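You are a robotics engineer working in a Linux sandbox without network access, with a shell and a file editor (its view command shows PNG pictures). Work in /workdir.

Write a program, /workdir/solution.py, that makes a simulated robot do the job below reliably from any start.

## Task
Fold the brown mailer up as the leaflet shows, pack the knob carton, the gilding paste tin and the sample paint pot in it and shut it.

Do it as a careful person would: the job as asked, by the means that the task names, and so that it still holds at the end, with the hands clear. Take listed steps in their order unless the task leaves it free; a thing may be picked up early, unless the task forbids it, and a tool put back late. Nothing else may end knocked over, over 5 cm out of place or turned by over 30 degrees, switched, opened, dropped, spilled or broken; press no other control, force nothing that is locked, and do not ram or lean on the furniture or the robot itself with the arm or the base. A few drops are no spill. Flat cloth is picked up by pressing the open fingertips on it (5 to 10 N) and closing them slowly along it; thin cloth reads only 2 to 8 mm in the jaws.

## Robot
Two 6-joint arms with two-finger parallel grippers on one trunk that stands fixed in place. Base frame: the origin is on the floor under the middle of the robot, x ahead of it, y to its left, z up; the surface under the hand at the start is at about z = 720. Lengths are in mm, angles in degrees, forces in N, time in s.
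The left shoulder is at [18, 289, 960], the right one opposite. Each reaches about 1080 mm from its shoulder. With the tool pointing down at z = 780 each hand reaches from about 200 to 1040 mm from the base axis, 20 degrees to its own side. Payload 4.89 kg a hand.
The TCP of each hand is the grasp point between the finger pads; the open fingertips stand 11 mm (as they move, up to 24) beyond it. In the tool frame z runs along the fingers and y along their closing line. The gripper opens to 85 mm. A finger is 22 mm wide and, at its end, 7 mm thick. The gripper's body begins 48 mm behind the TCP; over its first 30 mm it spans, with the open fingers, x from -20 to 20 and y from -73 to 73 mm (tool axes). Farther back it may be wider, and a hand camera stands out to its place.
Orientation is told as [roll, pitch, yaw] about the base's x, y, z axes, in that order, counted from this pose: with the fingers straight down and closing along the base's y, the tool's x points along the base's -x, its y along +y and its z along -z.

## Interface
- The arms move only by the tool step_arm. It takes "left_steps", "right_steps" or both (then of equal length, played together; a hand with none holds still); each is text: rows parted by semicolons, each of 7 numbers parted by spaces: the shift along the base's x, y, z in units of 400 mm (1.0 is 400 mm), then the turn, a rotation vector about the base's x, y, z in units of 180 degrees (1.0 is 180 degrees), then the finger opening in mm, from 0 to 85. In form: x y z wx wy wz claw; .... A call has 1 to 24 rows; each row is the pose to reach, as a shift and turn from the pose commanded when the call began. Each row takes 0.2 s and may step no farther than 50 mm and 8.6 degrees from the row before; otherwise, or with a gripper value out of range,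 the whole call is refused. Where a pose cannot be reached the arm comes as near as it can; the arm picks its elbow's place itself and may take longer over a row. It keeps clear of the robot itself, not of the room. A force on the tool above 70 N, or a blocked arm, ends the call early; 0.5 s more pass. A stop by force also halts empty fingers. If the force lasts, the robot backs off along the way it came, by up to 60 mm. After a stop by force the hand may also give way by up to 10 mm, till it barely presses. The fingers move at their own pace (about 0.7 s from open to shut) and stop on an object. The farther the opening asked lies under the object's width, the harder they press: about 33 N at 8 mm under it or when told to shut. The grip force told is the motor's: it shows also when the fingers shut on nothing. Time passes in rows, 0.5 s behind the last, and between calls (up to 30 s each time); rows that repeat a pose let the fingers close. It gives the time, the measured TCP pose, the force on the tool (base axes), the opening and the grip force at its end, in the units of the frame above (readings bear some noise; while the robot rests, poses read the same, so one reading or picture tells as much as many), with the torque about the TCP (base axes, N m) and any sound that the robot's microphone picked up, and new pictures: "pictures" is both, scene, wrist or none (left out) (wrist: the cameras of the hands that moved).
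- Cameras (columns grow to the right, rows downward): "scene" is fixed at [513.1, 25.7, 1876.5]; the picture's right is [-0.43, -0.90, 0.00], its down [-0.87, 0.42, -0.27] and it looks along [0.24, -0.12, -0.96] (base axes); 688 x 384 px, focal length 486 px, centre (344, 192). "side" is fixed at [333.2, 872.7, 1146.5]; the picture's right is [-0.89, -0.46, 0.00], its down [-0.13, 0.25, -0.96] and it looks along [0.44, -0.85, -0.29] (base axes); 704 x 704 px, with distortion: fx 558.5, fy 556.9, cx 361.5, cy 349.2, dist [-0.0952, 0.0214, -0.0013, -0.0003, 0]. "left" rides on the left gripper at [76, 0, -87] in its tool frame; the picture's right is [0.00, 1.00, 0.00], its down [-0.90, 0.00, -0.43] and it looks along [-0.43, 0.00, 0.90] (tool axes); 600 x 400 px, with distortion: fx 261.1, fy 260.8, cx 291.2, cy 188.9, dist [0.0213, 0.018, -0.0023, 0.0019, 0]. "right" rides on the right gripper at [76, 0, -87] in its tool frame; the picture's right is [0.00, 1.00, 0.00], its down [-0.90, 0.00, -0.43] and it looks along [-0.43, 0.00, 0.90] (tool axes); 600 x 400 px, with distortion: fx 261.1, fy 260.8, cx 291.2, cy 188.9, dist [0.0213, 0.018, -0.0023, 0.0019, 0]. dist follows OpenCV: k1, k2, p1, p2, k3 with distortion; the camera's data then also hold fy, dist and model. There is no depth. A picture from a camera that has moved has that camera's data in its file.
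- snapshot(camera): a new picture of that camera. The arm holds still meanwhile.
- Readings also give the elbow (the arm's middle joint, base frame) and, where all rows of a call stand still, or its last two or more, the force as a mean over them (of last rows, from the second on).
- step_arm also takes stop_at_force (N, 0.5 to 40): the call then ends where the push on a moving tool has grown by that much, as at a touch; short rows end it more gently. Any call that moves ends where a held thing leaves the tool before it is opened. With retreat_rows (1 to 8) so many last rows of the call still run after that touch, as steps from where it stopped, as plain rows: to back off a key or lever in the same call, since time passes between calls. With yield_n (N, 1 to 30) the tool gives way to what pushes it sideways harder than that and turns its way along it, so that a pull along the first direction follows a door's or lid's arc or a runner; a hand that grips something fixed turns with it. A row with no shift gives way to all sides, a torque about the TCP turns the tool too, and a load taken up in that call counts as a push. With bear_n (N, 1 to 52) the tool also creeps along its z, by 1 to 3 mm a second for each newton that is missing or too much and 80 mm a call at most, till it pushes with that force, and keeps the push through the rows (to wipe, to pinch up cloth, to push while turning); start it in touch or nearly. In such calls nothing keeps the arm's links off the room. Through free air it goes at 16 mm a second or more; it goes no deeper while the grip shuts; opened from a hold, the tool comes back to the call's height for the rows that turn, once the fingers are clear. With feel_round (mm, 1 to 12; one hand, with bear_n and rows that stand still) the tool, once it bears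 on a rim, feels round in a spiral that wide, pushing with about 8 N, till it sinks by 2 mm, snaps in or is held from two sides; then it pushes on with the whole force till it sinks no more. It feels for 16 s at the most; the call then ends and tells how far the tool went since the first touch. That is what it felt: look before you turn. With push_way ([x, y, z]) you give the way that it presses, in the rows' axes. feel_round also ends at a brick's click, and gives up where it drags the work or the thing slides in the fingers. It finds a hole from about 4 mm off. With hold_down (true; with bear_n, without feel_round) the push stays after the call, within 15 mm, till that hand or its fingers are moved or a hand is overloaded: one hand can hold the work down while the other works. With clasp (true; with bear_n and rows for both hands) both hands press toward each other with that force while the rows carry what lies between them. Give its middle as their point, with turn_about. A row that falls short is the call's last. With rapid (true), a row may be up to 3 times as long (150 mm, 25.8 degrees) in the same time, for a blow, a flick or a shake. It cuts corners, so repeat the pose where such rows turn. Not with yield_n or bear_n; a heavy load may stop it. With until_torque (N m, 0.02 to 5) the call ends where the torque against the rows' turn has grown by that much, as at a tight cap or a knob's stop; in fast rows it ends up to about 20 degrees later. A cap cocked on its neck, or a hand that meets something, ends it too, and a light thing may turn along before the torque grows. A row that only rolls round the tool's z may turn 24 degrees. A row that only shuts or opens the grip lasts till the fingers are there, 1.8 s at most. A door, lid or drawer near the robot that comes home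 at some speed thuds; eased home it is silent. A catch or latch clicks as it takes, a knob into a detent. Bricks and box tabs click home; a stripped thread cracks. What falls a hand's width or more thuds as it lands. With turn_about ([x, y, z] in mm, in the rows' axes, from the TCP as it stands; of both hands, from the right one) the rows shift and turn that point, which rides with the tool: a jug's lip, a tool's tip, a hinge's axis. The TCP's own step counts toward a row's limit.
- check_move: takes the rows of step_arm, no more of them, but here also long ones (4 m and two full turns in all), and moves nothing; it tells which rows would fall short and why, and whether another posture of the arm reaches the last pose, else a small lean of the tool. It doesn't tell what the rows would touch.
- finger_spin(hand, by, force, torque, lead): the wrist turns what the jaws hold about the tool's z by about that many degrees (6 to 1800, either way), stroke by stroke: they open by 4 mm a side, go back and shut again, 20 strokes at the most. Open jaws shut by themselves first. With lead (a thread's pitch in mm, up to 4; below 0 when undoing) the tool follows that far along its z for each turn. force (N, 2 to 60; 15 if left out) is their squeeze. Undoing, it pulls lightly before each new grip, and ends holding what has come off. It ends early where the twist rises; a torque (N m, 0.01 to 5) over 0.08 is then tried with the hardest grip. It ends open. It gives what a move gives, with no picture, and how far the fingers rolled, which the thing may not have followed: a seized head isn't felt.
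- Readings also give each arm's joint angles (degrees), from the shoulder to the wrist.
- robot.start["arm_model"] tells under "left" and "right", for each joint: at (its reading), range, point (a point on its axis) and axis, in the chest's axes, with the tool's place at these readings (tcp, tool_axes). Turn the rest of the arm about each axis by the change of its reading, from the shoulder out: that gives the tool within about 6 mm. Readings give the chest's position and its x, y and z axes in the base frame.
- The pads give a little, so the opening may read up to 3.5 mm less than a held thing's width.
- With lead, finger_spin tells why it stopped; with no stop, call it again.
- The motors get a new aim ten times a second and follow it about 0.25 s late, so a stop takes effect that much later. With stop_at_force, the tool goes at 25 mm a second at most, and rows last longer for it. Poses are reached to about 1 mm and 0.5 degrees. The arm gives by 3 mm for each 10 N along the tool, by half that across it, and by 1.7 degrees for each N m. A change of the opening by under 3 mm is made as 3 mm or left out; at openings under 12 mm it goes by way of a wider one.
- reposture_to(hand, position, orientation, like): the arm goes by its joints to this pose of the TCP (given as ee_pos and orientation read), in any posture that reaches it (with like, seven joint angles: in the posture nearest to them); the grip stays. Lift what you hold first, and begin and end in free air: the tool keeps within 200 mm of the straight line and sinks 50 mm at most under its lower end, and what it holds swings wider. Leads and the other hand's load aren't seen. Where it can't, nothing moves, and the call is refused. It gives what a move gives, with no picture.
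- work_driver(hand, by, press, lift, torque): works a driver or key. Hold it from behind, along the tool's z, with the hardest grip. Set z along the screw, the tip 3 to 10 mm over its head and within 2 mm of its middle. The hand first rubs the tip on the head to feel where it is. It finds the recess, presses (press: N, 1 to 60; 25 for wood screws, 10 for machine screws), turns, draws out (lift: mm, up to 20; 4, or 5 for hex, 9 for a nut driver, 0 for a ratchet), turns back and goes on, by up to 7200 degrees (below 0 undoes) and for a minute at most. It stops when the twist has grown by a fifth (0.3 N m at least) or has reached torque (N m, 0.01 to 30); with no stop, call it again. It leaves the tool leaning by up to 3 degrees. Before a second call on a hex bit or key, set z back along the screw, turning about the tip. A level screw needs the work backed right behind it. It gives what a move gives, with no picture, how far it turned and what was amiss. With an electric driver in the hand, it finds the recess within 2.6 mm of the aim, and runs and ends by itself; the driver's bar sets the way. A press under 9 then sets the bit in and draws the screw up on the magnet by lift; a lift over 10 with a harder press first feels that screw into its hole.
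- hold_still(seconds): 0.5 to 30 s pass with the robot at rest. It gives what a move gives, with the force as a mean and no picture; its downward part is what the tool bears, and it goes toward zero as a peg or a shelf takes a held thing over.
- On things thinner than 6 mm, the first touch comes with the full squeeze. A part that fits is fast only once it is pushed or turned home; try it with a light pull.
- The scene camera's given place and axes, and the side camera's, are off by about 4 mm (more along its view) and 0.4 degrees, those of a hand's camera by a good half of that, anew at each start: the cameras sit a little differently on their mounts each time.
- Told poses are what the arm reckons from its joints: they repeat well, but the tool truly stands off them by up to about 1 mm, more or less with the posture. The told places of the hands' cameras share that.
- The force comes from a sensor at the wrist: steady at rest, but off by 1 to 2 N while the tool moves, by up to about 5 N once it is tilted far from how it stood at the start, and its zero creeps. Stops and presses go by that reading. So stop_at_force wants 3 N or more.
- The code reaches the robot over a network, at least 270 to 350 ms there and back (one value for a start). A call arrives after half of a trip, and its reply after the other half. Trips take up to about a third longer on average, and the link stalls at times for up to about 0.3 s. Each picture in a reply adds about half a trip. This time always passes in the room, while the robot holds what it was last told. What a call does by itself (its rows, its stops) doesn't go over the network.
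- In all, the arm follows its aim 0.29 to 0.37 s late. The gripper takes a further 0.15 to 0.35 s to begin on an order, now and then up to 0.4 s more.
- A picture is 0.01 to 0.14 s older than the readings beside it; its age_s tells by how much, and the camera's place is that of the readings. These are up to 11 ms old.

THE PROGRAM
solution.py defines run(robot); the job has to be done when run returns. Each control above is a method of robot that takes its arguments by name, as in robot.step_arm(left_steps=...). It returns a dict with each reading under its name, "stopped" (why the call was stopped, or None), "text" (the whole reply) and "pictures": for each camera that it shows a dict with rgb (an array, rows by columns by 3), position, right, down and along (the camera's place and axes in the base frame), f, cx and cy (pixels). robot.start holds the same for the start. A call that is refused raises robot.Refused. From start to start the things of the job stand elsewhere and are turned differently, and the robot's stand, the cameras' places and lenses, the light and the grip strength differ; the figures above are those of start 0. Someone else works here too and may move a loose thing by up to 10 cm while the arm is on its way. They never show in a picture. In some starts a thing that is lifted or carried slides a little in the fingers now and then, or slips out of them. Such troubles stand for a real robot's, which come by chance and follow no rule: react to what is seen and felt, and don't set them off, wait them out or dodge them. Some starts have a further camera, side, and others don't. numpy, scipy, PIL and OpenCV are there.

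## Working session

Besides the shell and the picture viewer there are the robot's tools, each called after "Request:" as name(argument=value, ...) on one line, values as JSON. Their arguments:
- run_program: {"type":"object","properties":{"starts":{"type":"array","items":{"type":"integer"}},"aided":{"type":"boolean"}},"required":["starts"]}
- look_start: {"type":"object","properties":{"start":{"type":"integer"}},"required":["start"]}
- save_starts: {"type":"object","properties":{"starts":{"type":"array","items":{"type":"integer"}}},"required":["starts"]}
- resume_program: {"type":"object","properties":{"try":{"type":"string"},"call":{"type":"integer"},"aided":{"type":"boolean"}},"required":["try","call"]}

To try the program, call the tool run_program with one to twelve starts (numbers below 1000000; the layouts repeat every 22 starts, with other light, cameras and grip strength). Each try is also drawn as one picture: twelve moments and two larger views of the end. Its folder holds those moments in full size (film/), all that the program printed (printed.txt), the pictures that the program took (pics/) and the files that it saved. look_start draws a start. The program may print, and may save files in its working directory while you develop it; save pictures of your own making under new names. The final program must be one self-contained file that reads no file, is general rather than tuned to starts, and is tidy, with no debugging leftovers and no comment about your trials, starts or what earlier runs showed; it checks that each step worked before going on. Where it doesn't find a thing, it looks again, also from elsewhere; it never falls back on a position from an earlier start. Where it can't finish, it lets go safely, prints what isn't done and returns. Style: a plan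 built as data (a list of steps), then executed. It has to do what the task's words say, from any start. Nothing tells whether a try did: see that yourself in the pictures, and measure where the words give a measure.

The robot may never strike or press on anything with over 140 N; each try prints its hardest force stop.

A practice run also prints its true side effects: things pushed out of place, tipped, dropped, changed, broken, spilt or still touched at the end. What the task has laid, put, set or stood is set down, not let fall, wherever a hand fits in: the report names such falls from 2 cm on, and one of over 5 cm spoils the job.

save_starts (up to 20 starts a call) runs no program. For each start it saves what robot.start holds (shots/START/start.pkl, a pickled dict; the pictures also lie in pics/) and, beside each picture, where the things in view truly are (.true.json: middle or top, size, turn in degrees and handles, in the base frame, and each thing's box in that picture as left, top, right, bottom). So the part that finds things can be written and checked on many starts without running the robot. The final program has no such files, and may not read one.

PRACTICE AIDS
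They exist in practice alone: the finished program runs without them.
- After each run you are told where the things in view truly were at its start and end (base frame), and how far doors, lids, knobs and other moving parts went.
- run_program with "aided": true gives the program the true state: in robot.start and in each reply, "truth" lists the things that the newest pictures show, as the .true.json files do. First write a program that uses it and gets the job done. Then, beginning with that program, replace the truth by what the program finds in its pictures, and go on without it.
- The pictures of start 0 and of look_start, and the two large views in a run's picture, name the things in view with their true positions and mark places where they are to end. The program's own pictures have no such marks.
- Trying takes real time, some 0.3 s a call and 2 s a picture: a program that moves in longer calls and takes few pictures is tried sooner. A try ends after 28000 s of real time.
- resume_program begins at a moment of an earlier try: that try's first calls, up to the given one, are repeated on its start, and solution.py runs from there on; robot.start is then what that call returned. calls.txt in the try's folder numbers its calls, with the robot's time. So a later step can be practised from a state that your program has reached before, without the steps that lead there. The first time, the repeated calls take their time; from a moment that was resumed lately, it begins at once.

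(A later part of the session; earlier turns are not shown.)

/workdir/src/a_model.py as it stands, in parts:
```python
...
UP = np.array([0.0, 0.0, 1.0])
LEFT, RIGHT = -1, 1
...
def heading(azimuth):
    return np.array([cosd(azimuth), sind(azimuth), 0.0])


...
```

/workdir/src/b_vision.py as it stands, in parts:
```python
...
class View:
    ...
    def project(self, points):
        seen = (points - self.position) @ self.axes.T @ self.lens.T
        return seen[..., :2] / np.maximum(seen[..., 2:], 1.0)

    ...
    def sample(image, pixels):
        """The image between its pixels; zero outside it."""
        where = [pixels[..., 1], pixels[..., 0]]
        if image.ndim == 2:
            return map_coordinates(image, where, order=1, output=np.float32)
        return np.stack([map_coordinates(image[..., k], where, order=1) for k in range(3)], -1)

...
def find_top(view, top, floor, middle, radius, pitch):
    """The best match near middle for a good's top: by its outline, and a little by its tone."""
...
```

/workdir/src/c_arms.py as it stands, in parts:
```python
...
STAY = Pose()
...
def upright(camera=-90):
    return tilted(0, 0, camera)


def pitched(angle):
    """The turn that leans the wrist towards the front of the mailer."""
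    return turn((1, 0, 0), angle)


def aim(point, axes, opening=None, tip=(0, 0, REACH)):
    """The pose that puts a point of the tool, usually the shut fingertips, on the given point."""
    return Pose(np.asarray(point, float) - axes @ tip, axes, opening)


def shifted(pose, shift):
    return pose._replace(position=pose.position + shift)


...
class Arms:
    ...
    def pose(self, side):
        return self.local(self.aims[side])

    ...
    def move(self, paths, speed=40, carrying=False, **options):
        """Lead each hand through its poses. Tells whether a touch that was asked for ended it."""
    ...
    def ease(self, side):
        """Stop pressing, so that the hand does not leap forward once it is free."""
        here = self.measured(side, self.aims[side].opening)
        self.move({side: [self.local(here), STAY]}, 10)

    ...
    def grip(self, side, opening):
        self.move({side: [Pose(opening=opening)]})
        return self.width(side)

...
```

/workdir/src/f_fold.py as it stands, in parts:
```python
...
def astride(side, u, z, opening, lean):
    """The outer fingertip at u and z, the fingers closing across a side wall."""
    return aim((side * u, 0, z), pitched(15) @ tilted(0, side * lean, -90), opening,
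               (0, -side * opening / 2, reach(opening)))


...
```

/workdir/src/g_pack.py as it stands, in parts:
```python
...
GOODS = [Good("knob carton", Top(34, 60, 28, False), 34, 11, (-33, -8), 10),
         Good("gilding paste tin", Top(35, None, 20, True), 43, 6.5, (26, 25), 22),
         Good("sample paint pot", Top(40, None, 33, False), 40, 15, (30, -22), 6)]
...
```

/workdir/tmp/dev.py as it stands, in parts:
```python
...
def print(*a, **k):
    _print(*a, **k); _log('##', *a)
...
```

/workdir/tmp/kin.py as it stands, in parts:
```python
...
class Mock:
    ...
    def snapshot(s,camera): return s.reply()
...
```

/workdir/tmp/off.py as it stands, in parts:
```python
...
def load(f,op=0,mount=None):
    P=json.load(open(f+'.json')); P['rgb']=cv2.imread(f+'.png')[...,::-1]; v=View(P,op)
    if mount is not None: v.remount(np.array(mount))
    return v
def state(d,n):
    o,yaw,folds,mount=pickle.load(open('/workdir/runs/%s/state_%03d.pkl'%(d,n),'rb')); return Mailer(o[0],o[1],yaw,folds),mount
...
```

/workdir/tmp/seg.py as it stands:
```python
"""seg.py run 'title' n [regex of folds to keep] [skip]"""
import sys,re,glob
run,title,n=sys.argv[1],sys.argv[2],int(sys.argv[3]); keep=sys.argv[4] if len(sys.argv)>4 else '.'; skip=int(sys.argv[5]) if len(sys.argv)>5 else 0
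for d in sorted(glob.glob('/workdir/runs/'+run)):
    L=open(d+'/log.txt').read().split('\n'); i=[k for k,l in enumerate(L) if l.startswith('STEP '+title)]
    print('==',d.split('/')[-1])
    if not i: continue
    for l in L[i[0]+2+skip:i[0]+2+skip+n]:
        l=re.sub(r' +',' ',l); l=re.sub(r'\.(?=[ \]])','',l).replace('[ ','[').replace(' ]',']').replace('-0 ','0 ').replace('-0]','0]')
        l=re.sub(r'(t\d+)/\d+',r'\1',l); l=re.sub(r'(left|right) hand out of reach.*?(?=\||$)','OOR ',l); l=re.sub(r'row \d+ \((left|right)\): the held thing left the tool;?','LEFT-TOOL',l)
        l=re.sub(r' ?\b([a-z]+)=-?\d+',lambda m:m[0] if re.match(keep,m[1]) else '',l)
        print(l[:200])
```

```bash
cd /workdir; cat src/b_vision.py; cat tmp/off.py; cat tmp/dev.py; cat tmp/res.py; cat tmp/x1.py; cat tmp/build.sh
```

```text
# ---------------------------------------------------------------- seeing the mailer

CARD_WARMTH = 0.33  # log(red / blue) of the card, over that of the grey table
BENCH = ((400, 900), (-650, 420))  # the part of the table that is searched, in x and y


def finger_mask(opening):
    """The part of a hand camera's picture that the fingers take up."""
    right = [(36 + 1.25 * opening, 198), (58 + 1.6 * opening, 248), (320, 362 - 0.5 * opening),
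             (320, 420)]
    return np.int32(symmetric(right)) + (292, 0)


class View:
    """One picture, freed of distortion, with its colours judged against the table's."""

    def __init__(self, picture, opening=None):
        self.lens = np.array([[picture["f"], 0, picture["cx"]],
                              [0, picture.get("fy", picture["f"]), picture["cy"]], [0, 0, 1]])
        self.told_position = np.array(picture["position"], float)
        self.told_axes = np.array([picture[key] for key in ("right", "down", "along")], float)
        self.remount(np.zeros(6))
        distortion = np.array(picture.get("dist", [0] * 5), float)
        rgb = np.asarray(picture["rgb"], np.float32)
        self.rgb = cv2.undistort(rgb, self.lens, distortion)
        clear = cv2.undistort(np.ones(rgb.shape[:2], np.float32), self.lens, distortion)
        if opening is not None:
            cv2.fillPoly(clear, [finger_mask(opening)], 0)
        self.clear = clear > 0.99
        self.colour = np.log(cv2.GaussianBlur(self.rgb, (0, 0), 0.8) + 4)
        self.colour -= self.table_colour()
        warmth = self.colour[..., 0] - self.colour[..., 2]
        greyish = (warmth > -0.2) & (self.colour.mean(axis=2) > np.log(0.38))
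        card = np.clip((warmth - 0.55 * CARD_WARMTH) / 0.1, -1, 1)
        self.card = (card * self.clear * ((card > 0) | greyish)).astype(np.float32)
        self.cloth = (self.clear & (warmth < -0.35)).astype(np.float32)

    def remount(self, error):
        """Correct the camera's told place by a shift and a turn in its own axes."""
        self.position = self.told_position + error[:3] @ self.told_axes
        self.axes = cv2.Rodrigues(np.radians(error[3:]))[0] @ self.told_axes

    def project(self, points):
        seen = (points - self.position) @ self.axes.T @ self.lens.T
        return seen[..., :2] / np.maximum(seen[..., 2:], 1.0)

    def cast(self, points, z):
        """Where the lines of sight through the points meet the level z."""
        rays = points - self.position
        return self.position + rays * (z - self.position[2]) / np.minimum(rays[:, 2:], -20)

    @staticmethod
    def sample(image, pixels):
        """The image between its pixels; zero outside it."""
        where = [pixels[..., 1], pixels[..., 0]]
        if image.ndim == 2:
            return map_coordinates(image, where, order=1, output=np.float32)
        return np.stack([map_coordinates(image[..., k], where, order=1) for k in range(3)], -1)

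    def table_colour(self):
        """The log colour of the table: the least warm of the large, lit areas on the bench."""
        pixels = self.project(grid(*BENCH, 6, TABLE)).reshape(-1, 2)
        colours = self.sample(self.colour, pixels[self.sample(self.clear, pixels) > 0.99])
        require(len(colours) > 100, "the table is not in view")
        light = colours.mean(axis=1)
        colours = colours[light > np.percentile(light, 80) - 0.45]
        warmth = colours[:, 0] - colours[:, 2]
        levels = np.arange(-0.4, 1.2, 0.01)
        votes = (np.abs(warmth - levels[:, None]) < 0.03).sum(axis=1)
        level = levels[np.argmax(votes > 0.45 * votes.max())]
        return np.median(colours[np.abs(warmth - level - 0.03) < 0.06], axis=0)

    def silhouette(self, mailer):
        mask = np.zeros(self.card.shape, np.uint8)
        for corners in mailer.faces():
            pixels = np.clip(self.project(corners), -5000, 5000)
            cv2.fillConvexPoly(mask, cv2.convexHull(np.int32(pixels * 16)), 1, shift=4)
        return mask

    def agreement(self, mailer):
        """Card-coloured pixels that the mailer would cover, less table-coloured ones."""
        return cv2.mean(self.card * self.silhouette(mailer))[0] * self.card.size

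    def outline(self, mailer):
        """The rim points in the picture, moved out by the card's thickness, and their normals."""
        points, outward, normal = mailer.rims()
        pixels = self.project(points)
        across = (self.project(points + np.cross(normal, outward)) - pixels)[:, ::-1] * (1, -1)
        across /= np.linalg.norm(across, axis=1, keepdims=True) + 1e-9
        across *= np.sign(((self.project(points + outward) - pixels) * across).sum(1))[:, None]
        thickness = np.abs(((self.project(points + normal * CARD / 2) - pixels) * across).sum(1))
        return pixels + across * thickness[:, None], across

    def edges(self, mailer, span):
        """Search across the mailer's expected silhouette for the step from card to table.

        Gives the rim points that found one, where, their normals, and how many were tried.
        """
        pixels, across = self.outline(mailer)
        mask = self.silhouette(mailer)
        tried = np.ones(len(pixels), bool)
        for distance in (2.5, 6):
            tried &= self.sample(mask, pixels + across * distance) < 0.3
        for distance in (-4, 4):
            tried &= np.abs(self.sample(self.card, pixels + across * distance)) > 0.05
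        index = np.flatnonzero(tried)
        pixels, across = pixels[index, None], across[index, None]
        offsets = np.arange(-span - 3, span + 3.1, 0.5)
        profile = self.sample(self.card, pixels + across * offsets[:, None])
        profile = uniform_filter1d(profile, 5, axis=1)
        step = np.minimum(profile[:, :-12], 1) - profile[:, 12:]
        sharp = profile[:, 4:-8] - profile[:, 8:-4]
        best = np.argmax(step + 0.5 * sharp - 0.3 * np.abs(offsets[6:-6]) / span, axis=1)
        pixels = pixels + across * offsets[6:-6][best][:, None, None]
        colours = self.sample(self.rgb, pixels + across * np.arange(-4, 4.1, 0.5)[:, None])
        inside, outside = colours[:, :2].mean(1), colours[:, -2:].mean(1)
        share = np.einsum("nkc,nc->nk", colours - outside[:, None], inside - outside)
        share = np.clip(share / (((inside - outside) ** 2).sum(1)[:, None] + 1), 0, 1)
        found = pixels[:, 0] + across[:, 0] * (share[:, 2:-2].sum(1) * 0.5 - 3.25)[:, None]
        good = step[np.arange(len(best)), best] > 1.3
        return index[good], found[good], across[good, 0], len(index)


def grid(xs, ys, pitch, z):
    x, y = np.meshgrid(np.arange(*xs, pitch), np.arange(*ys, pitch), indexing="ij")
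    return np.dstack([x, y, np.full(x.shape, z)])


def search_place(views, mailer, spins, pitch=4):
    """The place and turn in which the mailer best covers what is card-coloured."""
    places = grid((150, 1250), (-800, 700), pitch, TABLE + CARD)
    seen = np.array([view.sample(view.card, view.project(places)) for view in views])
    evidence = (seen.sum(0) / np.maximum((seen != 0).sum(0), 1)).astype(np.float32)
    half, best = 300 // pitch, (-np.inf, None)
    for spin in spins:
        shape = np.zeros((2 * half + 1,) * 2, np.float32)
        for corners in mailer.changed(spin=spin).faces():
            corners = views[0].cast(corners, TABLE + CARD) - mailer.origin
            outline = np.int32((corners[:, 1::-1] / pitch + half) * 16)
            cv2.fillConvexPoly(shape, cv2.convexHull(outline), 1, shift=4)
        template = 2 * shape - cv2.dilate(shape, np.ones((13, 13), np.uint8))
        scores = cv2.matchTemplate(evidence, template, cv2.TM_CCORR)
        row, column = np.unravel_index(scores.argmax(), scores.shape)
        if scores.max() > best[0]:
            shift = places[row + half, column + half] - mailer.origin
            best = (scores.max(), mailer.changed(shift[:2], spin))
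    return best[1]


def search_folds(view, mailer, names):
    """Try each doubtful crease at all angles and keep the one that explains the picture."""
    for name in [*names] * 2:
        trials = [mailer] + [mailer.changed(folds={name: angle}) for angle in range(0, 101, 5)]
        mailer = max(trials, key=lambda trial: view.agreement(trial) + 60 * (trial is mailer))
    return mailer


def fit_mailer(views, mailer, loose=(), mount=None, spans=(14, 8, 4, 2, 2)):
    """Fit the mailer's place and its loose creases to the edges in the views.

    With a mount error given, that is fitted as well. Gives the mailer, the mount error and the
    share of the expected silhouette that was found where the fit puts it.
    """
    def trial(x):
        for view in views if mount is not None else ():
            view.remount(x[-6:])
        return mailer.changed(x[:2], x[2], {name: mailer.folds[name] + change
                                            for name, change in zip(loose, x[3:])})

    def misses(x):
        moved = trial(x)
        return np.concatenate([((view.outline(moved)[0][index] - found) * across).sum(1)
                               for view, (index, found, across, _) in zip(views, edges)])

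    spread = [30, 30, 10] + [4] * len(loose) + ([] if mount is None else [1] * 3 + [0.1] * 3)
    stiffness = 1 / np.array(spread, float) ** 2
    x = np.r_[np.zeros(3 + len(loose)), [] if mount is None else mount]
    for span in spans:
        edges = [view.edges(trial(x), span) for view in views]
        miss = misses(x)
        slopes = np.column_stack([(misses(x + 0.05 * e) - miss) / 0.05 for e in np.eye(len(x))])
        change = np.zeros(len(x))
        for _ in range(6):
            weighted = slopes.T / (1 + ((miss + slopes @ change) / (0.3 * span)) ** 2)
            change = -np.linalg.solve(weighted @ slopes + np.diag(stiffness),
                                      weighted @ miss + stiffness * x)
        x = x + change
    share = (np.abs(misses(x)) < 1.6).sum() / max(sum(edge[3] for edge in edges), 40)
    return trial(x), x[-6:], share


# ---------------------------------------------------------------- seeing the goods

Top = namedtuple("Top", "width length height dark")  # a round top has no length
Sighting = namedtuple("Sighting", "score place azimuth")


def top_outline(top):
    if top.length is None:
        return [top.width / 2 * heading(azimuth)[:2] for azimuth in range(0, 360, 6)]
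    return symmetric([(top.length / 2, -top.width / 2), (top.length / 2, top.width / 2)])


def find_top(view, top, floor, middle, radius, pitch):
    """The best match near middle for a good's top: by its outline, and a little by its tone."""
    half = int(40 / pitch)
    places = grid(*[(c - radius - 40, c + radius + 40) for c in middle[:2]], pitch,
                  TABLE + floor + top.height)
    pixels = view.project(places)
    colour = view.sample(view.colour, pixels)
    dx, dy = np.gradient(cv2.GaussianBlur(colour, (0, 0), 0.8), axis=(0, 1))
    strength = (dx * dx + dy * dy).sum(2) + 0.05 ** 2
    clear = cv2.erode(view.sample(view.clear, pixels), np.ones((5, 5))) > 0.99
    tone = np.clip((colour[..., 2] - np.log(0.55)) / 0.2, -1, 1) * (-1 if top.dark else 1)
    features = np.dstack([(dx * dx - dy * dy).sum(2) / strength, 2 * (dx * dy).sum(2) / strength,
                          tone, np.sqrt(strength)]) * clear[..., None]
    points, normals = rim_points(top_outline(top), pitch)
    best = None
    for azimuth in np.arange(0, 180, 2 * pitch) if top.length else [0]:
        axes = turn(UP, azimuth)[:2, :2]
        nx, ny = (normals @ axes.T).T
        template = np.zeros((2 * half + 1, 2 * half + 1, 4), np.float32)
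        for channel, scale, weight in ((0, 1, nx * nx - ny * ny), (1, 1, 2 * nx * ny),
                                       (2, 0.8, 0.15), (3, 1, 0.3)):
            cells = np.rint(scale * points @ axes.T / pitch + half).astype(int)
            np.add.at(template, (*cells.T, channel), weight / len(points))
        scores = cv2.matchTemplate(features.astype(np.float32), template, cv2.TM_CCORR)
        row, column = np.unravel_index(scores.argmax(), scores.shape)
        if best is None or scores.max() > best.score:
            best = Sighting(scores.max(), places[row + half, column + half] - top.height * UP, azimuth)
    return best
import sys,glob,json,pickle,numpy as np,cv2,time
G={}; exec(''.join(open(f).read() for f in sorted(glob.glob('/workdir/src/[a-p]_*.py'))),G); globals().update(G)
np.set_printoptions(suppress=True,precision=2)
def load(f,op=0,mount=None):
    P=json.load(open(f+'.json')); P['rgb']=cv2.imread(f+'.png')[...,::-1]; v=View(P,op)
    if mount is not None: v.remount(np.array(mount))
    return v
def state(d,n):
    o,yaw,folds,mount=pickle.load(open('/workdir/runs/%s/state_%03d.pkl'%(d,n),'rb')); return Mailer(o[0],o[1],yaw,folds),mount
def fake_look(view,mailer,expected):
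    job=Job.__new__(Job); job.mailer=mailer
    class A:
        def travel(s,*a): pass
    job.arms=A(); job.park=lambda:None; job.view_from=lambda p:view; sh=[]
    ex=job.explain
    def e(*a):
        r=ex(*a); sh.append(round(r[0],2)); return r
    job.explain=e
    try: job.look(expected,[0])
    except Setback as s: sh.append('fail')
    return job.mailer,sh
def fs(m): return ' '.join('%s=%.0f'%(''.join(w[0] for w in n.split()),a) for n,a in m.folds.items() if abs(a)>1.5)
def draw(v,m):
    im=cv2.resize(np.ascontiguousarray(v.rgb[...,::-1]).astype(np.uint8),None,fx=2,fy=2)
    i,f,a,n=v.edges(m,2)
    for p in v.outline(m)[0]: cv2.circle(im,tuple(int(x*2+0.5) for x in p),1,(0,0,255),-1)
    for p in f: cv2.circle(im,tuple(int(x*2+0.5) for x in p),1,(0,255,0),-1)
    return im


# ======== development hooks ========
import time as _time, pickle as _pickle
_T0 = _time.time(); np.set_printoptions(suppress=True)
def _log(*a):
    with open('log.txt', 'a') as f: _print(*a, file=f)
_print = print
def print(*a, **k):
    _print(*a, **k); _log('##', *a)
def _abbr(n): return ''.join(w[0] for w in n.split())
_PIV={'back wall':(0,56.5),'front wall':(0,-56.5),'left outer wall':(-93.3,0),'right outer wall':(93.3,0),'brown mailer':(0,0)}
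def _truth(reply): return {t['name'].replace('brown mailer ', ''): t for t in reply.get('truth') or []}
def _true_frame(T):
    A=np.array([_PIV[n] for n in _PIV if n in T]); B=np.array([T[n].get('pivot',T[n]['centre'])[:2] for n in _PIV if n in T])
    if len(A)==0: return None
    a=A-A.mean(0); q=B-B.mean(0)
    yaw=np.degrees(np.arctan2((a[:,0]*q[:,1]-a[:,1]*q[:,0]).sum(),(a*q).sum()))
    if len(A)<3:
        if 'brown mailer' not in T: return None
        yaw=T['brown mailer']['yaw']
    c=B.mean(0)-turn(UP,yaw)[:2,:2]@A.mean(0)
    return Mailer(*c,yaw,{('tuck' if n=='tuck flap' else n.replace('lid wing','wing')):t['now'] for n,t in T.items() if 'now' in t})
def _folds(m): return ' '.join('%s=%.0f'%(_abbr(n),a) for n,a in m.folds.items() if abs(a)>1.5)
def _ears(T,m):
    o=''
    for n,t in T.items():
        if n.endswith(' ear') and t['now']>70:
            u,v,z=m.local(np.array(t['centre'])); o+=' %s%s:%.0f'%(n[0].upper(),n.split()[1][0].upper(),90-1.0*(np.degrees(np.arctan2(z-1.5,56.5-abs(v)))-47.2))
    return o
class _Spy:
    def __init__(s, robot): s.r=robot; s.start=robot.start; s.Refused=robot.Refused; s.n=0; s.shot=robot.start; s.time=0
    def snapshot(s, camera):
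        s.n+=1; r=s.r.snapshot(camera=camera); _log(s.n,'snapshot',camera)
        if camera=='right': s.shot=r
        return r
    def hold_still(s, **k): s.n+=1; return s.r.hold_still(**k)
    def step_arm(s, **k):
        s.n+=1; L=s.r.step_arm(**k); F=_JOB.arms.frame; s.time=L['time']; o=[]
        for h in ('left','right'):
            if h+'_steps' in k: o.append('%s %s F%s w%.1f/%.0f'%(h[0],np.round(F.local(np.array(L[h+'_ee_pos'])),1),np.round(np.array(L[h+'_contact_force'])@F.axes),L[h+'_gripper_width'],L[h+'_grasp_force']))
        m=_true_frame(_truth(L))
        extra=[l[:170] for l in L['text'].split('\n') if l and not any(l.startswith(x) for x in('time','left_','right_','chest','left j','right j','stops so','stopped in'))]
        _log(s.n,'t%.0f/%.0f'%(L['time'],_time.time()-_T0),*o,(L['stopped'] or '').replace('the force on the tool','F').replace('stopped in ','').replace(' hand','')[:44],*extra,'' if m is None else '| %s %.1f %s'%(np.round(F.local(m.origin)[:2],1),wrap(m.yaw-F.yaw),_folds(m)+_ears(_truth(L),m)))
        return L
def _compare(tag, job):
    e=job.mailer; m=_true_frame(_truth(job.arms.robot.shot))
    _log('   LOOK',tag,'c%d'%job.arms.robot.n,np.round(e.origin[:2],1),round(e.yaw,1),'share %.2f'%_SHARE[0],_folds(e))
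    if m is not None: _log('   TRUE err',np.round(m.local(e.origin)[:2],1),round(wrap(e.yaw-m.yaw),2),_folds(m))
    _pickle.dump((e.origin,e.yaw,e.folds,job.mount),open('state_%03d.pkl'%job.arms.robot.n,'wb'))
_SHARE=[0]
_fit=fit_mailer
def fit_mailer(*a,**k):
    r=_fit(*a,**k); _SHARE[0]=r[2]; return r
_look=Job.look
def _look2(job,*a,**k):
    try: return _look(job,*a,**k)
    finally: _compare('look',job)
Job.look=_look2
_top=find_top
def find_top(view,top,floor,middle,radius,pitch):
    s=_top(view,top,floor,middle,radius,pitch); n=[g.name for g in GOODS if g.top==top]; t=_truth(_JOB.arms.robot.shot).get(n[0]) if n else None
    _log('   TOP',n,'floor',floor,'r',radius,'%.2f'%s.score,np.round(s.place),'az %.0f'%s.azimuth,'' if t is None else 'err %s true z %.0f yaw %.0f'%(np.round(s.place[:2]-t['centre'][:2]),t['centre'][2],t['yaw'])); return s
_find=find_blank
def find_blank(job):
    v=_find(job); _compare('find',job); _log('   CLOTH',cloth_on(job.mailer,v)); return v
_init=Job.__init__
def _init2(job,robot):
    global _JOB; _JOB=job; _init(job,robot)
    if RESUME and robot.start['time']>1:
        key=min(RESUME,key=lambda t:abs(t-robot.start['time'])); robot.n,o,yaw,folds,mount=RESUME[key]; job.mailer=job.arms.frame=Mailer(o[0],o[1],yaw,folds); job.mount=np.array(mount)
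        for side in HAND: job.arms.aims[side]=job.arms.aims[side]._replace(opening=0)
Job.__init__=_init2
_carry=carry_out
def carry_out(job,step):
    _log('STEP',step.title,'after call',job.arms.robot.n)
    _carry(job,step)
    if step.check is calibrate: _compare('calib',job); _log('   mount',np.round(job.mount,2))
_run=run
def run(robot):
    PLAN[:]=PLAN[FIRST:LAST] if robot.start['time']>1 or not RESUME else PLAN[:LAST0]
    spy=_Spy(robot); _run(spy); AFTER(_JOB); _print('sim %.0f real %.0f calls %d'%(spy.time,_time.time()-_T0,spy.n))
RESUME=None; FIRST=0; LAST=None; LAST0=None
def AFTER(job): pass
"""res.py FIRST LAST run_dir[:call] ...   -> dev build that resumes at PLAN[FIRST]; prints the call numbers"""
import sys,re,pickle,subprocess,glob
first,last=int(sys.argv[1]),sys.argv[2]
G={}; exec(''.join(open(f).read() for f in sorted(glob.glob('/workdir/src/[a-p]_*.py'))),G); title=G['PLAN'][first].title; R={}; extra=''
for a in sys.argv[3:]:
    if '=' in a or a.startswith('exec'): extra+='\n'+a; continue
    d,_,c=a.partition(':'); d=glob.glob('/workdir/runs/'+d)[0]
    c=int(c) if c else int(re.search(r'STEP %s after call (\d+)'%re.escape(title),open(d+'/log.txt').read())[1])
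    f=max(x for x in glob.glob(d+'/state_*.pkl') if int(x[-7:-4])<=c)
    o,yaw,folds,mount=pickle.load(open(f,'rb')); t=float([l for l in open(d+'/calls.txt') if l.split()[0]==str(c)][0].split()[1])
    R[t]=(c,[round(float(x),2) for x in o],round(float(yaw),2),{k:round(float(v),1) for k,v in folds.items()},[round(float(x),3) for x in mount]); print(d.split('/')[-1],'call',c,'t',t,f[-13:])
subprocess.run(['/workdir/tmp/build.sh','dev','FIRST=%d; LAST=%s; RESUME=%r%s'%(first,last,R,extra)])
def AFTER(job):
    arms, side = job.arms, LEFT
    if job.arms.robot.start['time']>500:
        try: find_good(job, GOODS[1])
        except Setback as s: print(s)
        return
    arms.aims[LEFT]=arms.aims[LEFT]._replace(opening=17); arms.aims[RIGHT]=arms.aims[RIGHT]._replace(opening=21.7)
    arms.move({side: [astride(side, 95, 13, 11, 0)] * 4 + [astride(side, 90, 13, 0, 0)]}, 8); arms.grip(side,0)
    for d in (4,4,4): arms.move({RIGHT: [shifted(arms.pose(RIGHT), -d * UP), STAY]}, 4)
    for d in (6,5,5,5): arms.move({side: [shifted(arms.pose(side), -d * UP), STAY]}, 3)
    arms.ease(side)
#!/bin/bash
# build.sh            -> clean program;  build.sh dev "extra python" -> with hooks
cd /workdir; cat src/[a-p]_*.py > solution.py
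if [ "$1" = dev ]; then cat tmp/dev.py >> solution.py; echo "$2" >> solution.py; fi
python3 -m pyflakes solution.py 2>/dev/null; python3 -c "import ast;ast.parse(open('solution.py').read())"; wc -l solution.py
```

```bash
cd /workdir; ls runs | tail -30; ls runs/071_start130 runs/071_start130/pics; cat runs/071_start130/printed.txt | head -30; nproc; free -g
```

```text
064_start113
064_start115
064_start116
064_start117
064_start118
065_start115
066_start115
067_start113
067_start115
067_start116
067_start117
067_start118
067_start120
067_start121
067_start122
068_start121
069_start121
069_start123
069_start124
069_start125
069_start126
069_start127
069_start128
069_start129
069_start130
069_start131
069_start132
069_start133
070_start131
071_start130
runs/071_start130:
calls.txt
film
film.png
log.txt
pics
printed.txt
solution.py

runs/071_start130/pics:
268_right.json
268_right.png
270_right.json
270_right.png
272_right.json
272_right.png
274_right.json
274_right.png
276_right.json
276_right.png
278_right.json
278_right.png
280_right.json
280_right.png
The mailer is folded, packed and shut.
the gilding paste tin is not to be seen
sim 588 real 794 calls 233
2
               total        used        free      shared  buff/cache   available
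Mem:               3           0           3           0           0           3
Swap:              0           0           0
```

```bash
cd /workdir; cut -c1-200 runs/071_start130/log.txt; python3 - <<'E'
import cv2,numpy as np,glob
fs=sorted(glob.glob('runs/071_start130/pics/*.png'))
ims=[cv2.putText(cv2.imread(f),f[-13:],(5,20),0,0.7,(0,0,255),2) for f in fs]
while len(ims)%3: ims.append(ims[0]*0)
cv2.imwrite('tmp/v071.png',np.vstack([np.hstack(ims[i:i+3]) for i in range(0,len(ims),3)]))
E
```

```text
## The mailer is folded, packed and shut.
220 t570/774 r [469.8 229.  390.5] F[-0.  0.  1.] w0.0/18  | [ 17.1 -12.8] 0.4 fw=90 bw=91 lfe=90 lbe=90 low=90 lwt=89 liw=90 rwt=93 LF:89 LB:89
221 snapshot right
   TOP ['gilding paste tin'] floor 9.0 r 290 0.72 [ 820. -506.  729.] az 0 err [ 260. -242.] true z 730 yaw -104
   TOP ['sample paint pot'] floor 9.0 r 290 1.18 [ 816. -506.  729.] az 0 err [ 0. -2.] true z 745 yaw -113
222 t573/777 r [270.1 170.3 359.9] F[-0.  1.  0.] w0.0/18  | [ 17.1 -12.8] 0.4 fw=90 bw=91 lfe=90 lbe=90 low=90 lwt=89 liw=90 LF:89 LB:89
223 snapshot right
   TOP ['gilding paste tin'] floor 9.0 r 290 0.66 [ 820. -512.  729.] az 0 err [ 260. -248.] true z 730 yaw -104
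   TOP ['sample paint pot'] floor 9.0 r 290 1.13 [ 816. -506.  729.] az 0 err [ 0. -2.] true z 745 yaw -113
224 t576/780 r [480.9  20.2 329.9] F[0. 0. 1.] w0.0/18  | [ 17.1 -12.8] 0.4 fw=90 bw=91 lfe=90 lbe=90 low=90 lwt=89 liw=90 rwt=93 LF:89 LB:89
225 snapshot right
   TOP ['gilding paste tin'] floor 9.0 r 290 1.14 [ 560. -270.  729.] az 0 err [ 0. -6.] true z 730 yaw -104
   TOP ['sample paint pot'] floor 9.0 r 290 0.96 [ 556. -278.  729.] az 0 err [-260.  226.] true z 745 yaw -113
226 t579/783 r [269.4  64.8 178.7] F[0. 0. 1.] w0.0/18  | [ 17. -13.] 0.6 lfe=90 lbe=90 low=90 lwt=89 liw=90 rbe=90 row=90 rwt=93 riw=86 LF:90 RB:90 LB:89
227 snapshot right
   TOP ['gilding paste tin'] floor 9.0 r 110 0.70 [ 558. -266.  729.] az 0 err [-2. -2.] true z 730 yaw -104
   TOP ['gilding paste tin'] floor 0 r 10 0.74 [ 562. -266.  720.] az 0 err [ 2. -2.] true z 730 yaw -104
228 t582/787 r [329.6 319.4 330.3] F[0. 1. 0.] w0.0/18  | [ 17.1 -12.8] 0.4 fw=90 bw=91 lfe=90 lbe=90 low=90 lwt=89 liw=90 LF:89 LB:89
229 snapshot right
   TOP ['gilding paste tin'] floor 9.0 r 290 0.58 [ 816. -512.  729.] az 0 err [ 256. -248.] true z 730 yaw -104
   TOP ['sample paint pot'] floor 9.0 r 290 1.15 [ 816. -504.  729.] az 0 err [0. 0.] true z 745 yaw -113
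230 t586/790 r [149.1 -60.2 339.8] F[0. 1. 0.] w0.0/18  | [ 16.9 -12.9] 0.5 fw=90 lfe=90 lbe=90 low=90 lwt=89 liw=90 rwt=93 LF:90 LB:89
231 snapshot right
   TOP ['gilding paste tin'] floor 9.0 r 290 1.21 [ 558. -264.  729.] az 0 err [-2.  0.] true z 730 yaw -104
   TOP ['sample paint pot'] floor 9.0 r 290 0.92 [ 550. -260.  729.] az 0 err [-266.  244.] true z 745 yaw -113
232 t588/793 r [264.1  63.3 179.7] F[-0.  1.  1.] w0.0/18  | [ 17. -13.] 0.6 lfe=90 lbe=90 low=90 lwt=89 liw=90 rbe=90 row=90 rwt=93 riw=86 LF:90 RB:90 LB:89
233 snapshot right
   TOP ['gilding paste tin'] floor 9.0 r 110 0.71 [ 562. -268.  729.] az 0 err [ 2. -4.] true z 730 yaw -104
   TOP ['gilding paste tin'] floor 0 r 10 0.78 [ 562. -265.  720.] az 0 err [ 2. -1.] true z 730 yaw -104
## the gilding paste tin is not to be seen
```

View /workdir/tmp/v071.png

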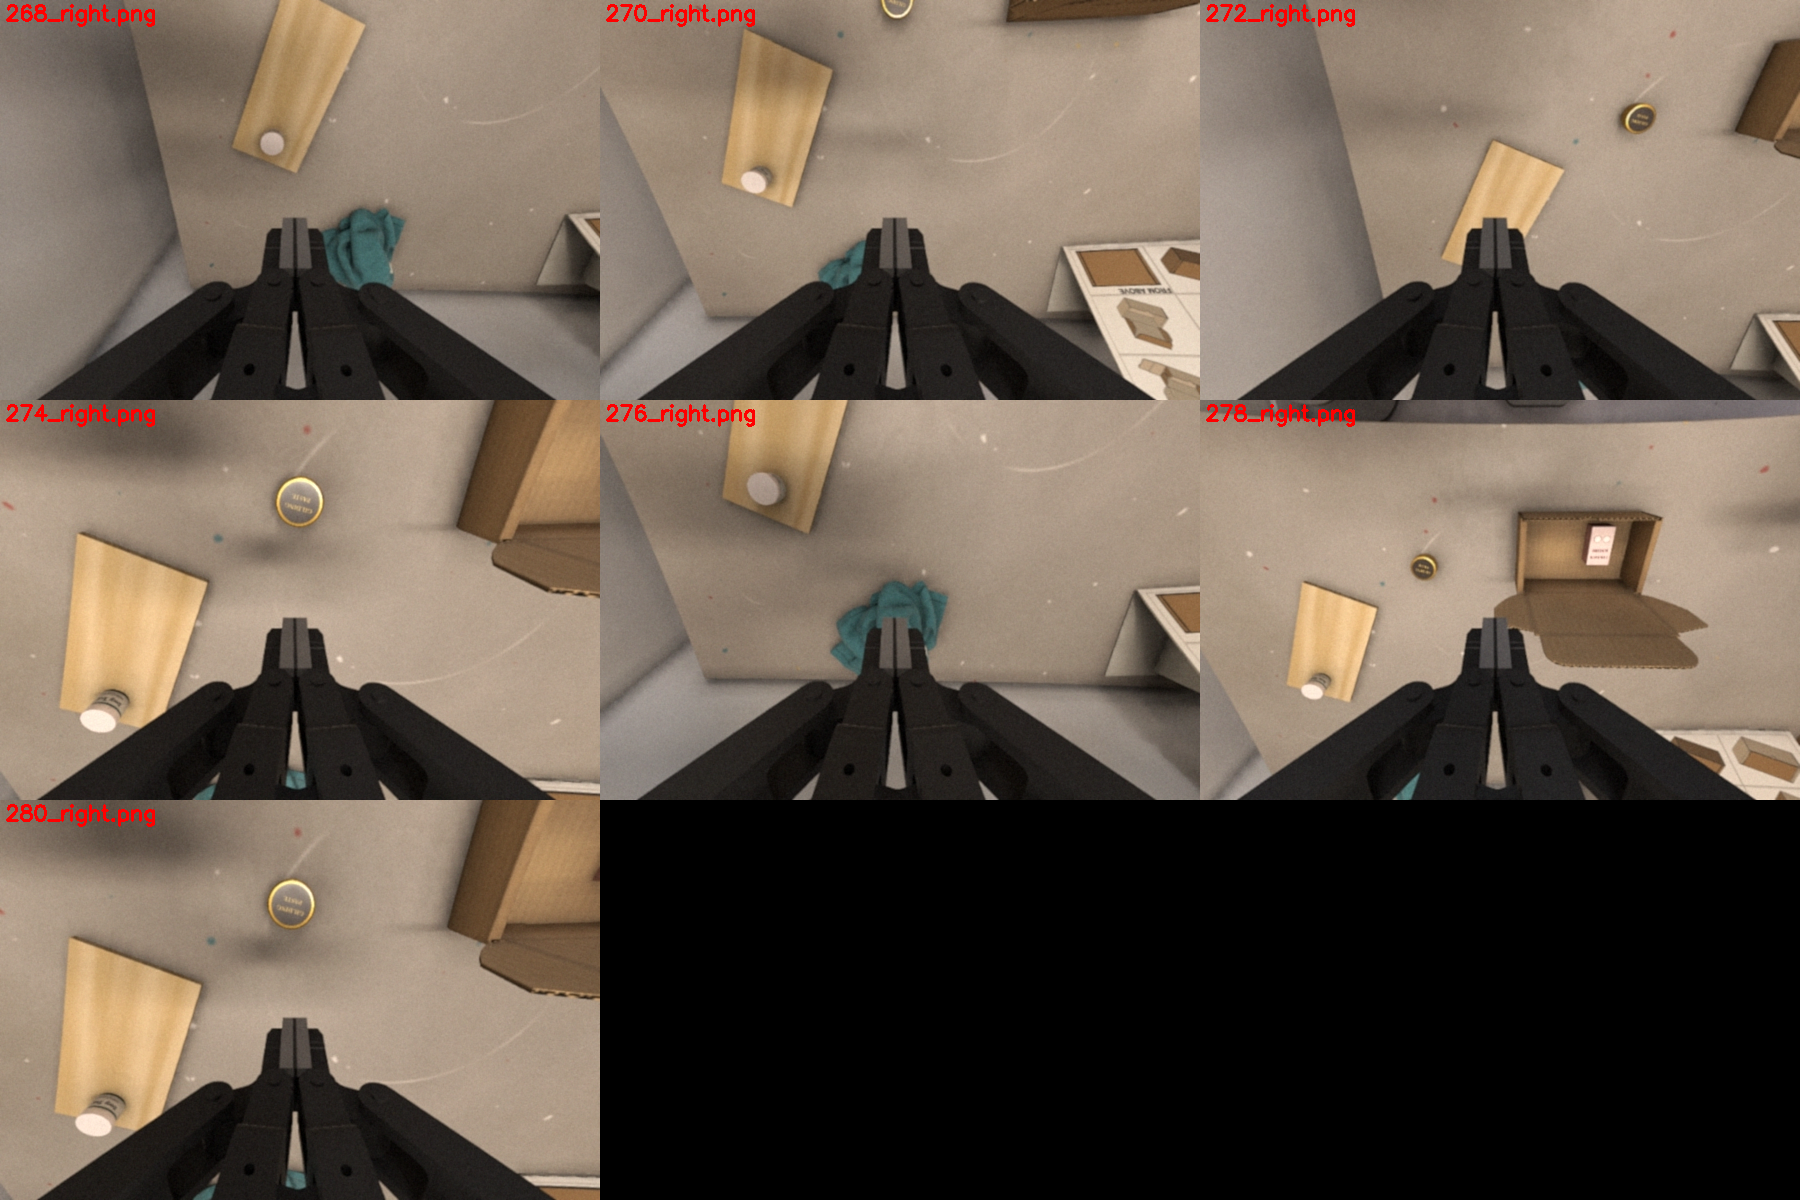

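```bash
cd /workdir; ls shots | head -30; ls shots/0 shots/0/pics 2>/dev/null; ls pics | head; find runs -name "*.png" -path "*pics*" | sed 's/\/pics.*//' | sort | uniq -c; python3 - <<'E'
import cv2,numpy as np,glob
c=[('270',(297,8)),('272',(440,118)),('274',(300,102)),('278',(223,167)),('280',(291,104))]
o=[]
for n,(x,y) in c:
    im=cv2.imread(f'runs/071_start130/pics/{n}_right.png'); im=cv2.copyMakeBorder(im,40,40,40,40,0)
    o.append(cv2.resize(im[y:y+80,x:x+80],None,fx=4,fy=4,interpolation=cv2.INTER_CUBIC))
cv2.imwrite('tmp/v.png',np.hstack(o))
E
```

```text
0
1
10
11
12
13
14
15
16
17
18
19
2
20
21
3
4
5
6
7
8
9
shots/0:
pics
start.pkl

shots/0/pics:
000_left.json
000_left.png
000_left.true.json
000_right.json
000_right.png
000_right.true.json
000_scene.json
000_scene.png
000_scene.true.json
000_side.json
000_side.png
000_side.true.json
      7 runs/071_start130
```

View /workdir/tmp/v.png

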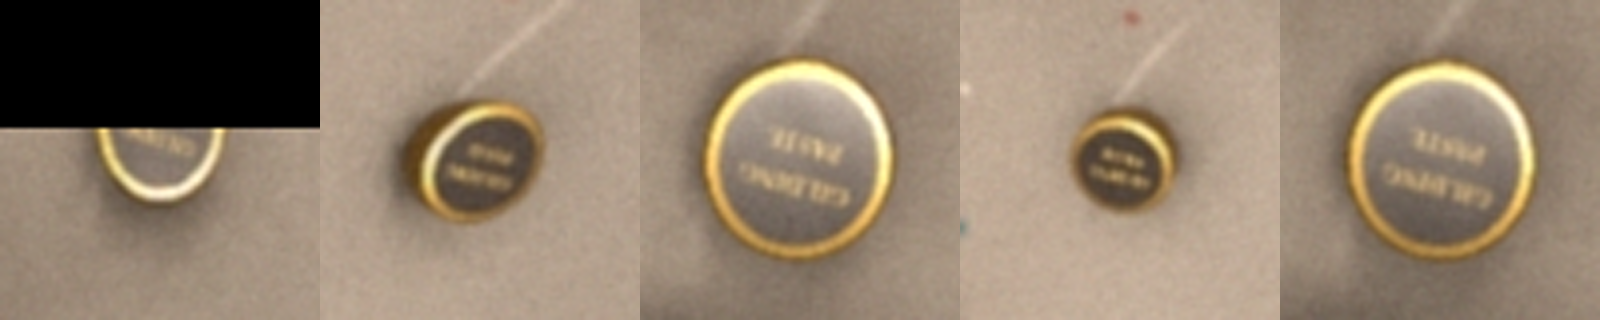

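```bash
cd /workdir; cat > tmp/t_tin.py <<'E'
exec(open('/workdir/tmp/off.py').read())
def prof(v,c,z):
    o=[]
    for r in (5,10,14,16,18,19,20,21,24,28):
        p=v.sample(v.colour,v.project(np.array([[c[0],c[1],z]])+r*np.array([heading(a) for a in range(0,360,10)])))
        w=p[:,0]-p[:,2]; o.append('%.2f'%np.median(w))
    return ' '.join(o)
for s in range(22):
    f=f'shots/{s}/pics/000_right'
    T=json.load(open(f+'.true.json')); T=T if isinstance(T,list) else T.get('things',T)
    t=[x for x in T if x['name']=='gilding paste tin']
    if not t: continue
    v=load(f,85); c=np.array(t[0]['centre'])
    sg=find_top(v,GOODS[1].top,9,c,8,1)
    print(s,'%.2f'%sg.score,np.round(sg.place[:2]-c[:2]),prof(v,sg.place,749))
m,mount=state('069_start130',219)
for n in (272,274,278,280):
    v=load(f'runs/071_start130/pics/{n}_right',0,mount); c=(560,-264,0)
    sg=find_top(v,GOODS[1].top,0,c,8,1); print(n,'%.2f'%sg.score,np.round(sg.place[:2]-c[:2]),prof(v,c,740))
E
python3 tmp/t_tin.py
```

```text
0 0.00 [-8. -8.] 0.29 0.39 0.39 0.35 0.29 0.28 0.27 0.28 0.30 0.35
1 0.00 [-8. -8.] 0.28 0.34 0.47 0.38 0.32 0.35 0.35 0.36 0.36 0.36
2 0.00 [-8. -8.] 0.22 0.32 0.32 0.30 0.29 0.28 0.28 0.30 0.31 0.35
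3 0.00 [-8. -8.] 0.51 0.59 0.72 0.64 0.53 0.49 0.47 0.45 0.40 0.32
4 0.00 [-8. -8.] 0.27 0.32 0.34 0.30 0.28 0.27 0.27 0.28 0.31 0.34
5 0.00 [-8. -8.] 0.19 0.26 0.39 0.36 0.35 0.35 0.34 0.34 0.34 0.36
6 0.00 [-8. -8.] 0.22 0.35 0.38 0.32 0.29 0.29 0.27 0.26 0.27 0.33
7 0.00 [-8. -8.] 0.28 0.32 0.57 0.56 0.44 0.41 0.39 0.38 0.36 0.35
8 0.00 [-8. -8.] 0.21 0.34 0.35 0.32 0.31 0.30 0.31 0.30 0.32 0.35
9 0.00 [-8. -8.] 0.28 0.34 0.43 0.34 0.30 0.30 0.28 0.28 0.29 0.34
10 0.00 [-8. -8.] 0.27 0.34 0.55 0.59 0.47 0.47 0.42 0.42 0.39 0.34
11 0.84 [-3. -2.] 0.31 0.23 0.31 0.45 0.50 0.52 0.52 0.51 0.37 0.34
12 0.33 [-8. -3.] 0.27 0.36 0.55 0.61 0.59 0.53 0.48 0.45 0.33 0.29
13 0.00 [-8. -8.] 0.21 0.31 0.25 0.26 0.27 0.27 0.29 0.30 0.31 0.30
14 0.00 [-8. -8.] 0.24 0.32 0.47 0.50 0.36 0.34 0.31 0.31 0.29 0.35
15 0.00 [-8. -8.] 0.26 0.37 0.35 0.32 0.32 0.32 0.33 0.33 0.34 0.34
16 0.00 [-8. -8.] 0.23 0.29 0.44 0.40 0.38 0.37 0.36 0.35 0.36 0.34
17 0.00 [-8. -8.] 0.24 0.29 0.34 0.32 0.32 0.33 0.33 0.34 0.37 0.36
18 0.00 [-8. -8.] 0.25 0.47 0.43 0.38 0.35 0.34 0.32 0.33 0.33 0.35
19 0.00 [7. 2.] 0.28 0.38 0.33 0.33 0.32 0.32 0.31 0.31 0.34 0.29
20 0.00 [-8. -8.] 0.30 0.37 0.48 0.58 0.51 0.50 0.46 0.45 0.38 0.33
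21 0.00 [-8. -8.] 0.27 0.31 0.38 0.36 0.34 0.34 0.34 0.34 0.34 0.34
272 1.11 [ 2. -1.] 0.23 0.15 0.19 0.25 0.31 0.26 0.21 0.18 0.07 0.01
274 0.74 [ 2. -2.] 0.05 -0.04 -0.05 -0.01 0.15 0.29 0.36 0.37 0.03 0.01
278 1.16 [ 2. -3.] 0.30 0.21 0.26 0.32 0.34 0.34 0.34 0.31 0.11 0.00
280 0.78 [ 2. -1.] 0.04 -0.03 -0.05 -0.00 0.18 0.30 0.40 0.39 0.02 0.01
```

```bash
cd /workdir; python3 tmp/seg.py '069_start131' 'roll the left wall in' 32 | cut -c1-230 | head -40
cat > tmp/x1.py <<'E'
def AFTER(job):
    arms, side = job.arms, LEFT
    arms.aims[LEFT]=arms.aims[LEFT]._replace(opening=17); arms.aims[RIGHT]=arms.aims[RIGHT]._replace(opening=21.7)
    arms.move({side: [astride(side, 95, 13, 11, 0)] * 4 + [astride(side, 90, 13, 0, 0)]}, 8); arms.grip(side,0)
    arms.move({side: [shifted(arms.pose(side), -16 * UP), STAY]}, 3)
    arms.ease(side)
    def palm(z, opening): return aim((side*90, 28, z), pitched(40) @ upright(), opening)
    arms.grip(side, 15)
    arms.move({side: [shifted(arms.pose(side), 12*UP), palm(28, 15), STAY]}, 5)
    for z in (24,20,17): arms.move({side: [palm(z, 15), STAY]}, 3)
    arms.grip(side, 0)
    for z in (13,10,7,4):
        if not arms.clicks: arms.move({side: [palm(z, 0), STAY]}, 3)
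    arms.robot.snapshot(camera='left')
    arms.ease(side); arms.grip(side, 40)
E
python3 tmp/res.py 8 8 069_start131:155 "exec('''$(cat tmp/x1.py)''')"
```

```text
== 069_start131
145 t379 r [95.2 0.9 81.2] F[0 0 0] w84.9/0 | [0.4 -1] 0.3 fw=65 bw=57 liw=20 rfe=85 rbe=84 row=46 riw=18 RF:64 RB:57
146 t386 r [88.3 2 69.1] F[1 0 7] w29.4/0 | [0.4 -1] 0.3 fw=91 bw=88 liw=20 rfe=92 rbe=94 row=46 riw=18 RB:88 RF:89
147 t390 r [87.3 1.4 61.1] F[2 0 29] w24.5/4 | [0.4 -1] 0.3 fw=92 bw=92 l=-2 liw=20 rfe=92 rbe=94 row=46 riw=18 RB:92 RF:91
148 t394 l [-220 -0.4 35] F[1 0 1] w0.0/25 | [0.4 -0.9] 0.2 fw=92 bw=92 low=43 liw=20 rfe=92 rbe=94 row=46 riw=18 RB:92 RF:91
149 t397 l [-117.5 -4.2 67.5] F[-3 0 1] w0.0/20 | [0.2 -1] 0.5 lfe=90 lbe=90 low=88 liw=20 lw=-4 rfe=92 rbe=94 row=45 riw=18 RB:92 RF:91 LF:92 LB:91
150 t403 l [-73.1 -6.6 89.1] F[-3 -1 5] w0.0/24 | [0.2 -0.7] 0.2 lfe=90 lbe=90 low=90 lwt=61 liw=33 lw=-3 rfe=92 rbe=94 row=45 riw=18 RB:92 RF:91 LF:92 LB:91
151 t407 l [-159.3 -6.2 101.2] F[1 -1 0] w0.0/24 | [0.2 -0.7] 0.2 lfe=90 low=90 lwt=38 liw=23 lw=-3 rfe=92 rbe=94 row=45 riw=18 RB:92 RF:91 LF:92
152 t409 l [-184.6 -9 60.6] F[1 -1 1] w48.0/0 | [0.3 -0.8] 0.1 bw=92 lfe=90 lbe=90 low=90 lwt=36 rfe=92 rbe=94 row=45 riw=18 RB:92 RF:91 LF:92 LB:91
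153 t414 l [-79 -6.7 73.9] F[-1 -3 6] w48.7/1 | [0.2 -0.7] 0.2 lfe=90 lbe=90 low=90 lwt=54 liw=45 rfe=92 rbe=94 row=45 riw=18 RB:92 RF:91 LF:92 LB:91
154 t416 r [87.8 0.2 61.9] F[0 2 7] w24.5/0 | [0.2 -0.7] 0.2 lfe=90 lbe=90 low=90 lwt=57 liw=46 rfe=91 rbe=93 row=45 riw=18 RB:91 RF:89 LF:90 LB:90
155 t421 l [-86 -6 35.5] F[3 0 0] w17.1/3 | [0.9 -0.7] 0.1 lfe=90 lbe=90 low=89 lwt=74 liw=97 rfe=92 rbe=93 row=45 riw=18 LF:90 LB:90 RB:91 RF:89
156 t424 l [-89.4 -5.4 35.8] F[2 -3 3] w9.3/21 | [0.9 -1.1] -0.2 lfe=90 lbe=90 low=90 lwt=70 liw=110 rfe=91 rbe=93 row=45 riw=18 LF:90 LB:90 RB:90 RF:90
157 t425 l [-89.4 -5.4 35.8] F[2 -2 3] w9.3/21 | [0.9 -1.1] -0.2 lfe=90 lbe=90 low=90 lwt=70 liw=110 rfe=91 rbe=93 row=45 riw=18 LF:90 LB:90 RB:90 RF:90
158 t427 l [-89.4 -4.8 31.6] F[-4 -5 29] w9.3/22 | [0.9 -1.1] -0.2 lfe=90 lbe=90 low=90 lwt=70 liw=110 rfe=91 rbe=93 row=45 riw=18 LF:90 LB:90 RB:90 RF:90
159 t429 l [-89.3 -4.5 28.9] F[-1 -4 33] w9.3/22 | [0.9 -1.1] -0.2 lfe=90 lbe=90 low=90 lwt=70 liw=110 rfe=91 rbe=93 row=45 riw=18 LF:90 LB:90 RB:90 RF:90
160 t431 l [-89.3 -4.5 28.6] F[-5 -4 42] w9.3/22 | [0.9 -1.1] -0.2 lfe=90 lbe=90 low=90 lwt=70 liw=110 rfe=91 rbe=93 row=45 riw=18 LF:90 LB:90 RB:90 RF:90
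161 t432 l [-89.3 -4.2 28.6] F[-1 -1 1] w9.3/21 | [0.9 -0.7] -0.5 lfe=90 lbe=90 low=90 lwt=70 liw=110 rfe=91 rbe=93 row=45 riw=18 LF:90 LB:90 RB:90 RF:90
162 t434 l [-88.9 -4.1 28.8] F[1 0 1] w40.3/0 | [0.9 -0.7] -0.5 lfe=90 lbe=90 low=89 lwt=65 liw=98 rfe=91 rbe=93 row=45 riw=18 LF:90 LB:90 RB:90 RF:90
163 t436 l [-89.6 -4.7 93] F[1 -1 1] w0.0/20 | [0.1 -0.8] -0.3 lfe=87 lbe=88 lwt=44 liw=74 rfe=90 rbe=92 row=45 riw=18 RB:91 RF:91 LF:91 LB:91
164 t438 l [-89.2 -4.6 85.1] F[-2 -8 31] w0.0/20 | [-0.1 -0.7] -0.5 lfe=87 lbe=88 low=35 lwt=47 liw=79 rfe=90 rbe=92 row=45 riw=18 RB:91 RF:91 LF:91 LB:91
165 t441 l [-89.8 -14.7 121.3] F[0 0 0] w0.0/21 LEFT-TOOL | [0.1 -0.8] -0.3 lfe=86 lbe=86 lwt=41 liw=65 rfe=90 rbe=92 row=45 riw=18 RB:89 RF:90 LF:89 LB:88
166 t442 l [-90.6 -15.6 121] F[0 -1 0] w0.0/20 | [0.1 -0.8] -0.3 lfe=85 lbe=85 lwt=41 liw=65 rfe=90 rbe=92 row=45 riw=18 RB:89 RF:89 LF:89 LB:88
167 t444 r [87.9 0.4 77.7] F[0 1 0] w22.0/0 | [-0.1 -1.4] -0.8 lfe=84 lbe=84 low=40 lwt=41 liw=65 rfe=85 rbe=84 row=45 riw=18 RB:60 RF:69 LF:69 LB:60
168 t446 r [88.2 -11.8 146.7] F[0 1 0] w22.0/0 | [-0.1 -1.4] -0.8 lfe=84 lbe=84 low=40 lwt=41 liw=65 rfe=85 rbe=84 row=45 riw=18 LF:69 LB:60 RF:69 RB:60
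169 t451 l [-259.3 -39.7 170.2] F[0 0 0] w0.0/21 r [259.9 -40.4 169.9] F[0 0 0] w0.0/24 | [-0.1 -1.4] -0.8 lfe=84 low=40 lwt=41 liw=65 rfe=85 rbe=84 row=45 riw=18 LF:69 RF:69 RB:60
170 t454 r [-0.4 -20.7 249.6] F[0 0 -1] w0.0/24 | [-0.2 -1.5] -0.9 fw=70 lfe=84 lbe=84 low=40 lwt=41 liw=65 rfe=85 LF:69 LB:60 RF:69
171 snapshot right
172 t457 r [259.9 -40.8 169.4] F[0 0 0] w0.0/24 | [-0.1 -1.4] -0.8 lfe=84 low=40 lwt=41 liw=65 rfe=85 rbe=84 row=45 riw=18 LF:69 RF:69 RB:60
 LOOK look c172 [532 6.9] -88.5 share 0.88 fw=71 bw=61 lfe=99 lbe=88 low=41 lwt=47 liw=39 rfe=95 rbe=87 row=43 rwt=10 riw=10
 TRUE err [-0.5 0.8] 0.16 fw=70 lfe=84 lbe=84 low=40 lwt=41 liw=65 rfe=85
## check failed: not folded far enough: left outer wall, front wall, back wall
## roll the left wall in
1437 solution.py
069_start131 call 155 t 421.4 state_144.pkl
```

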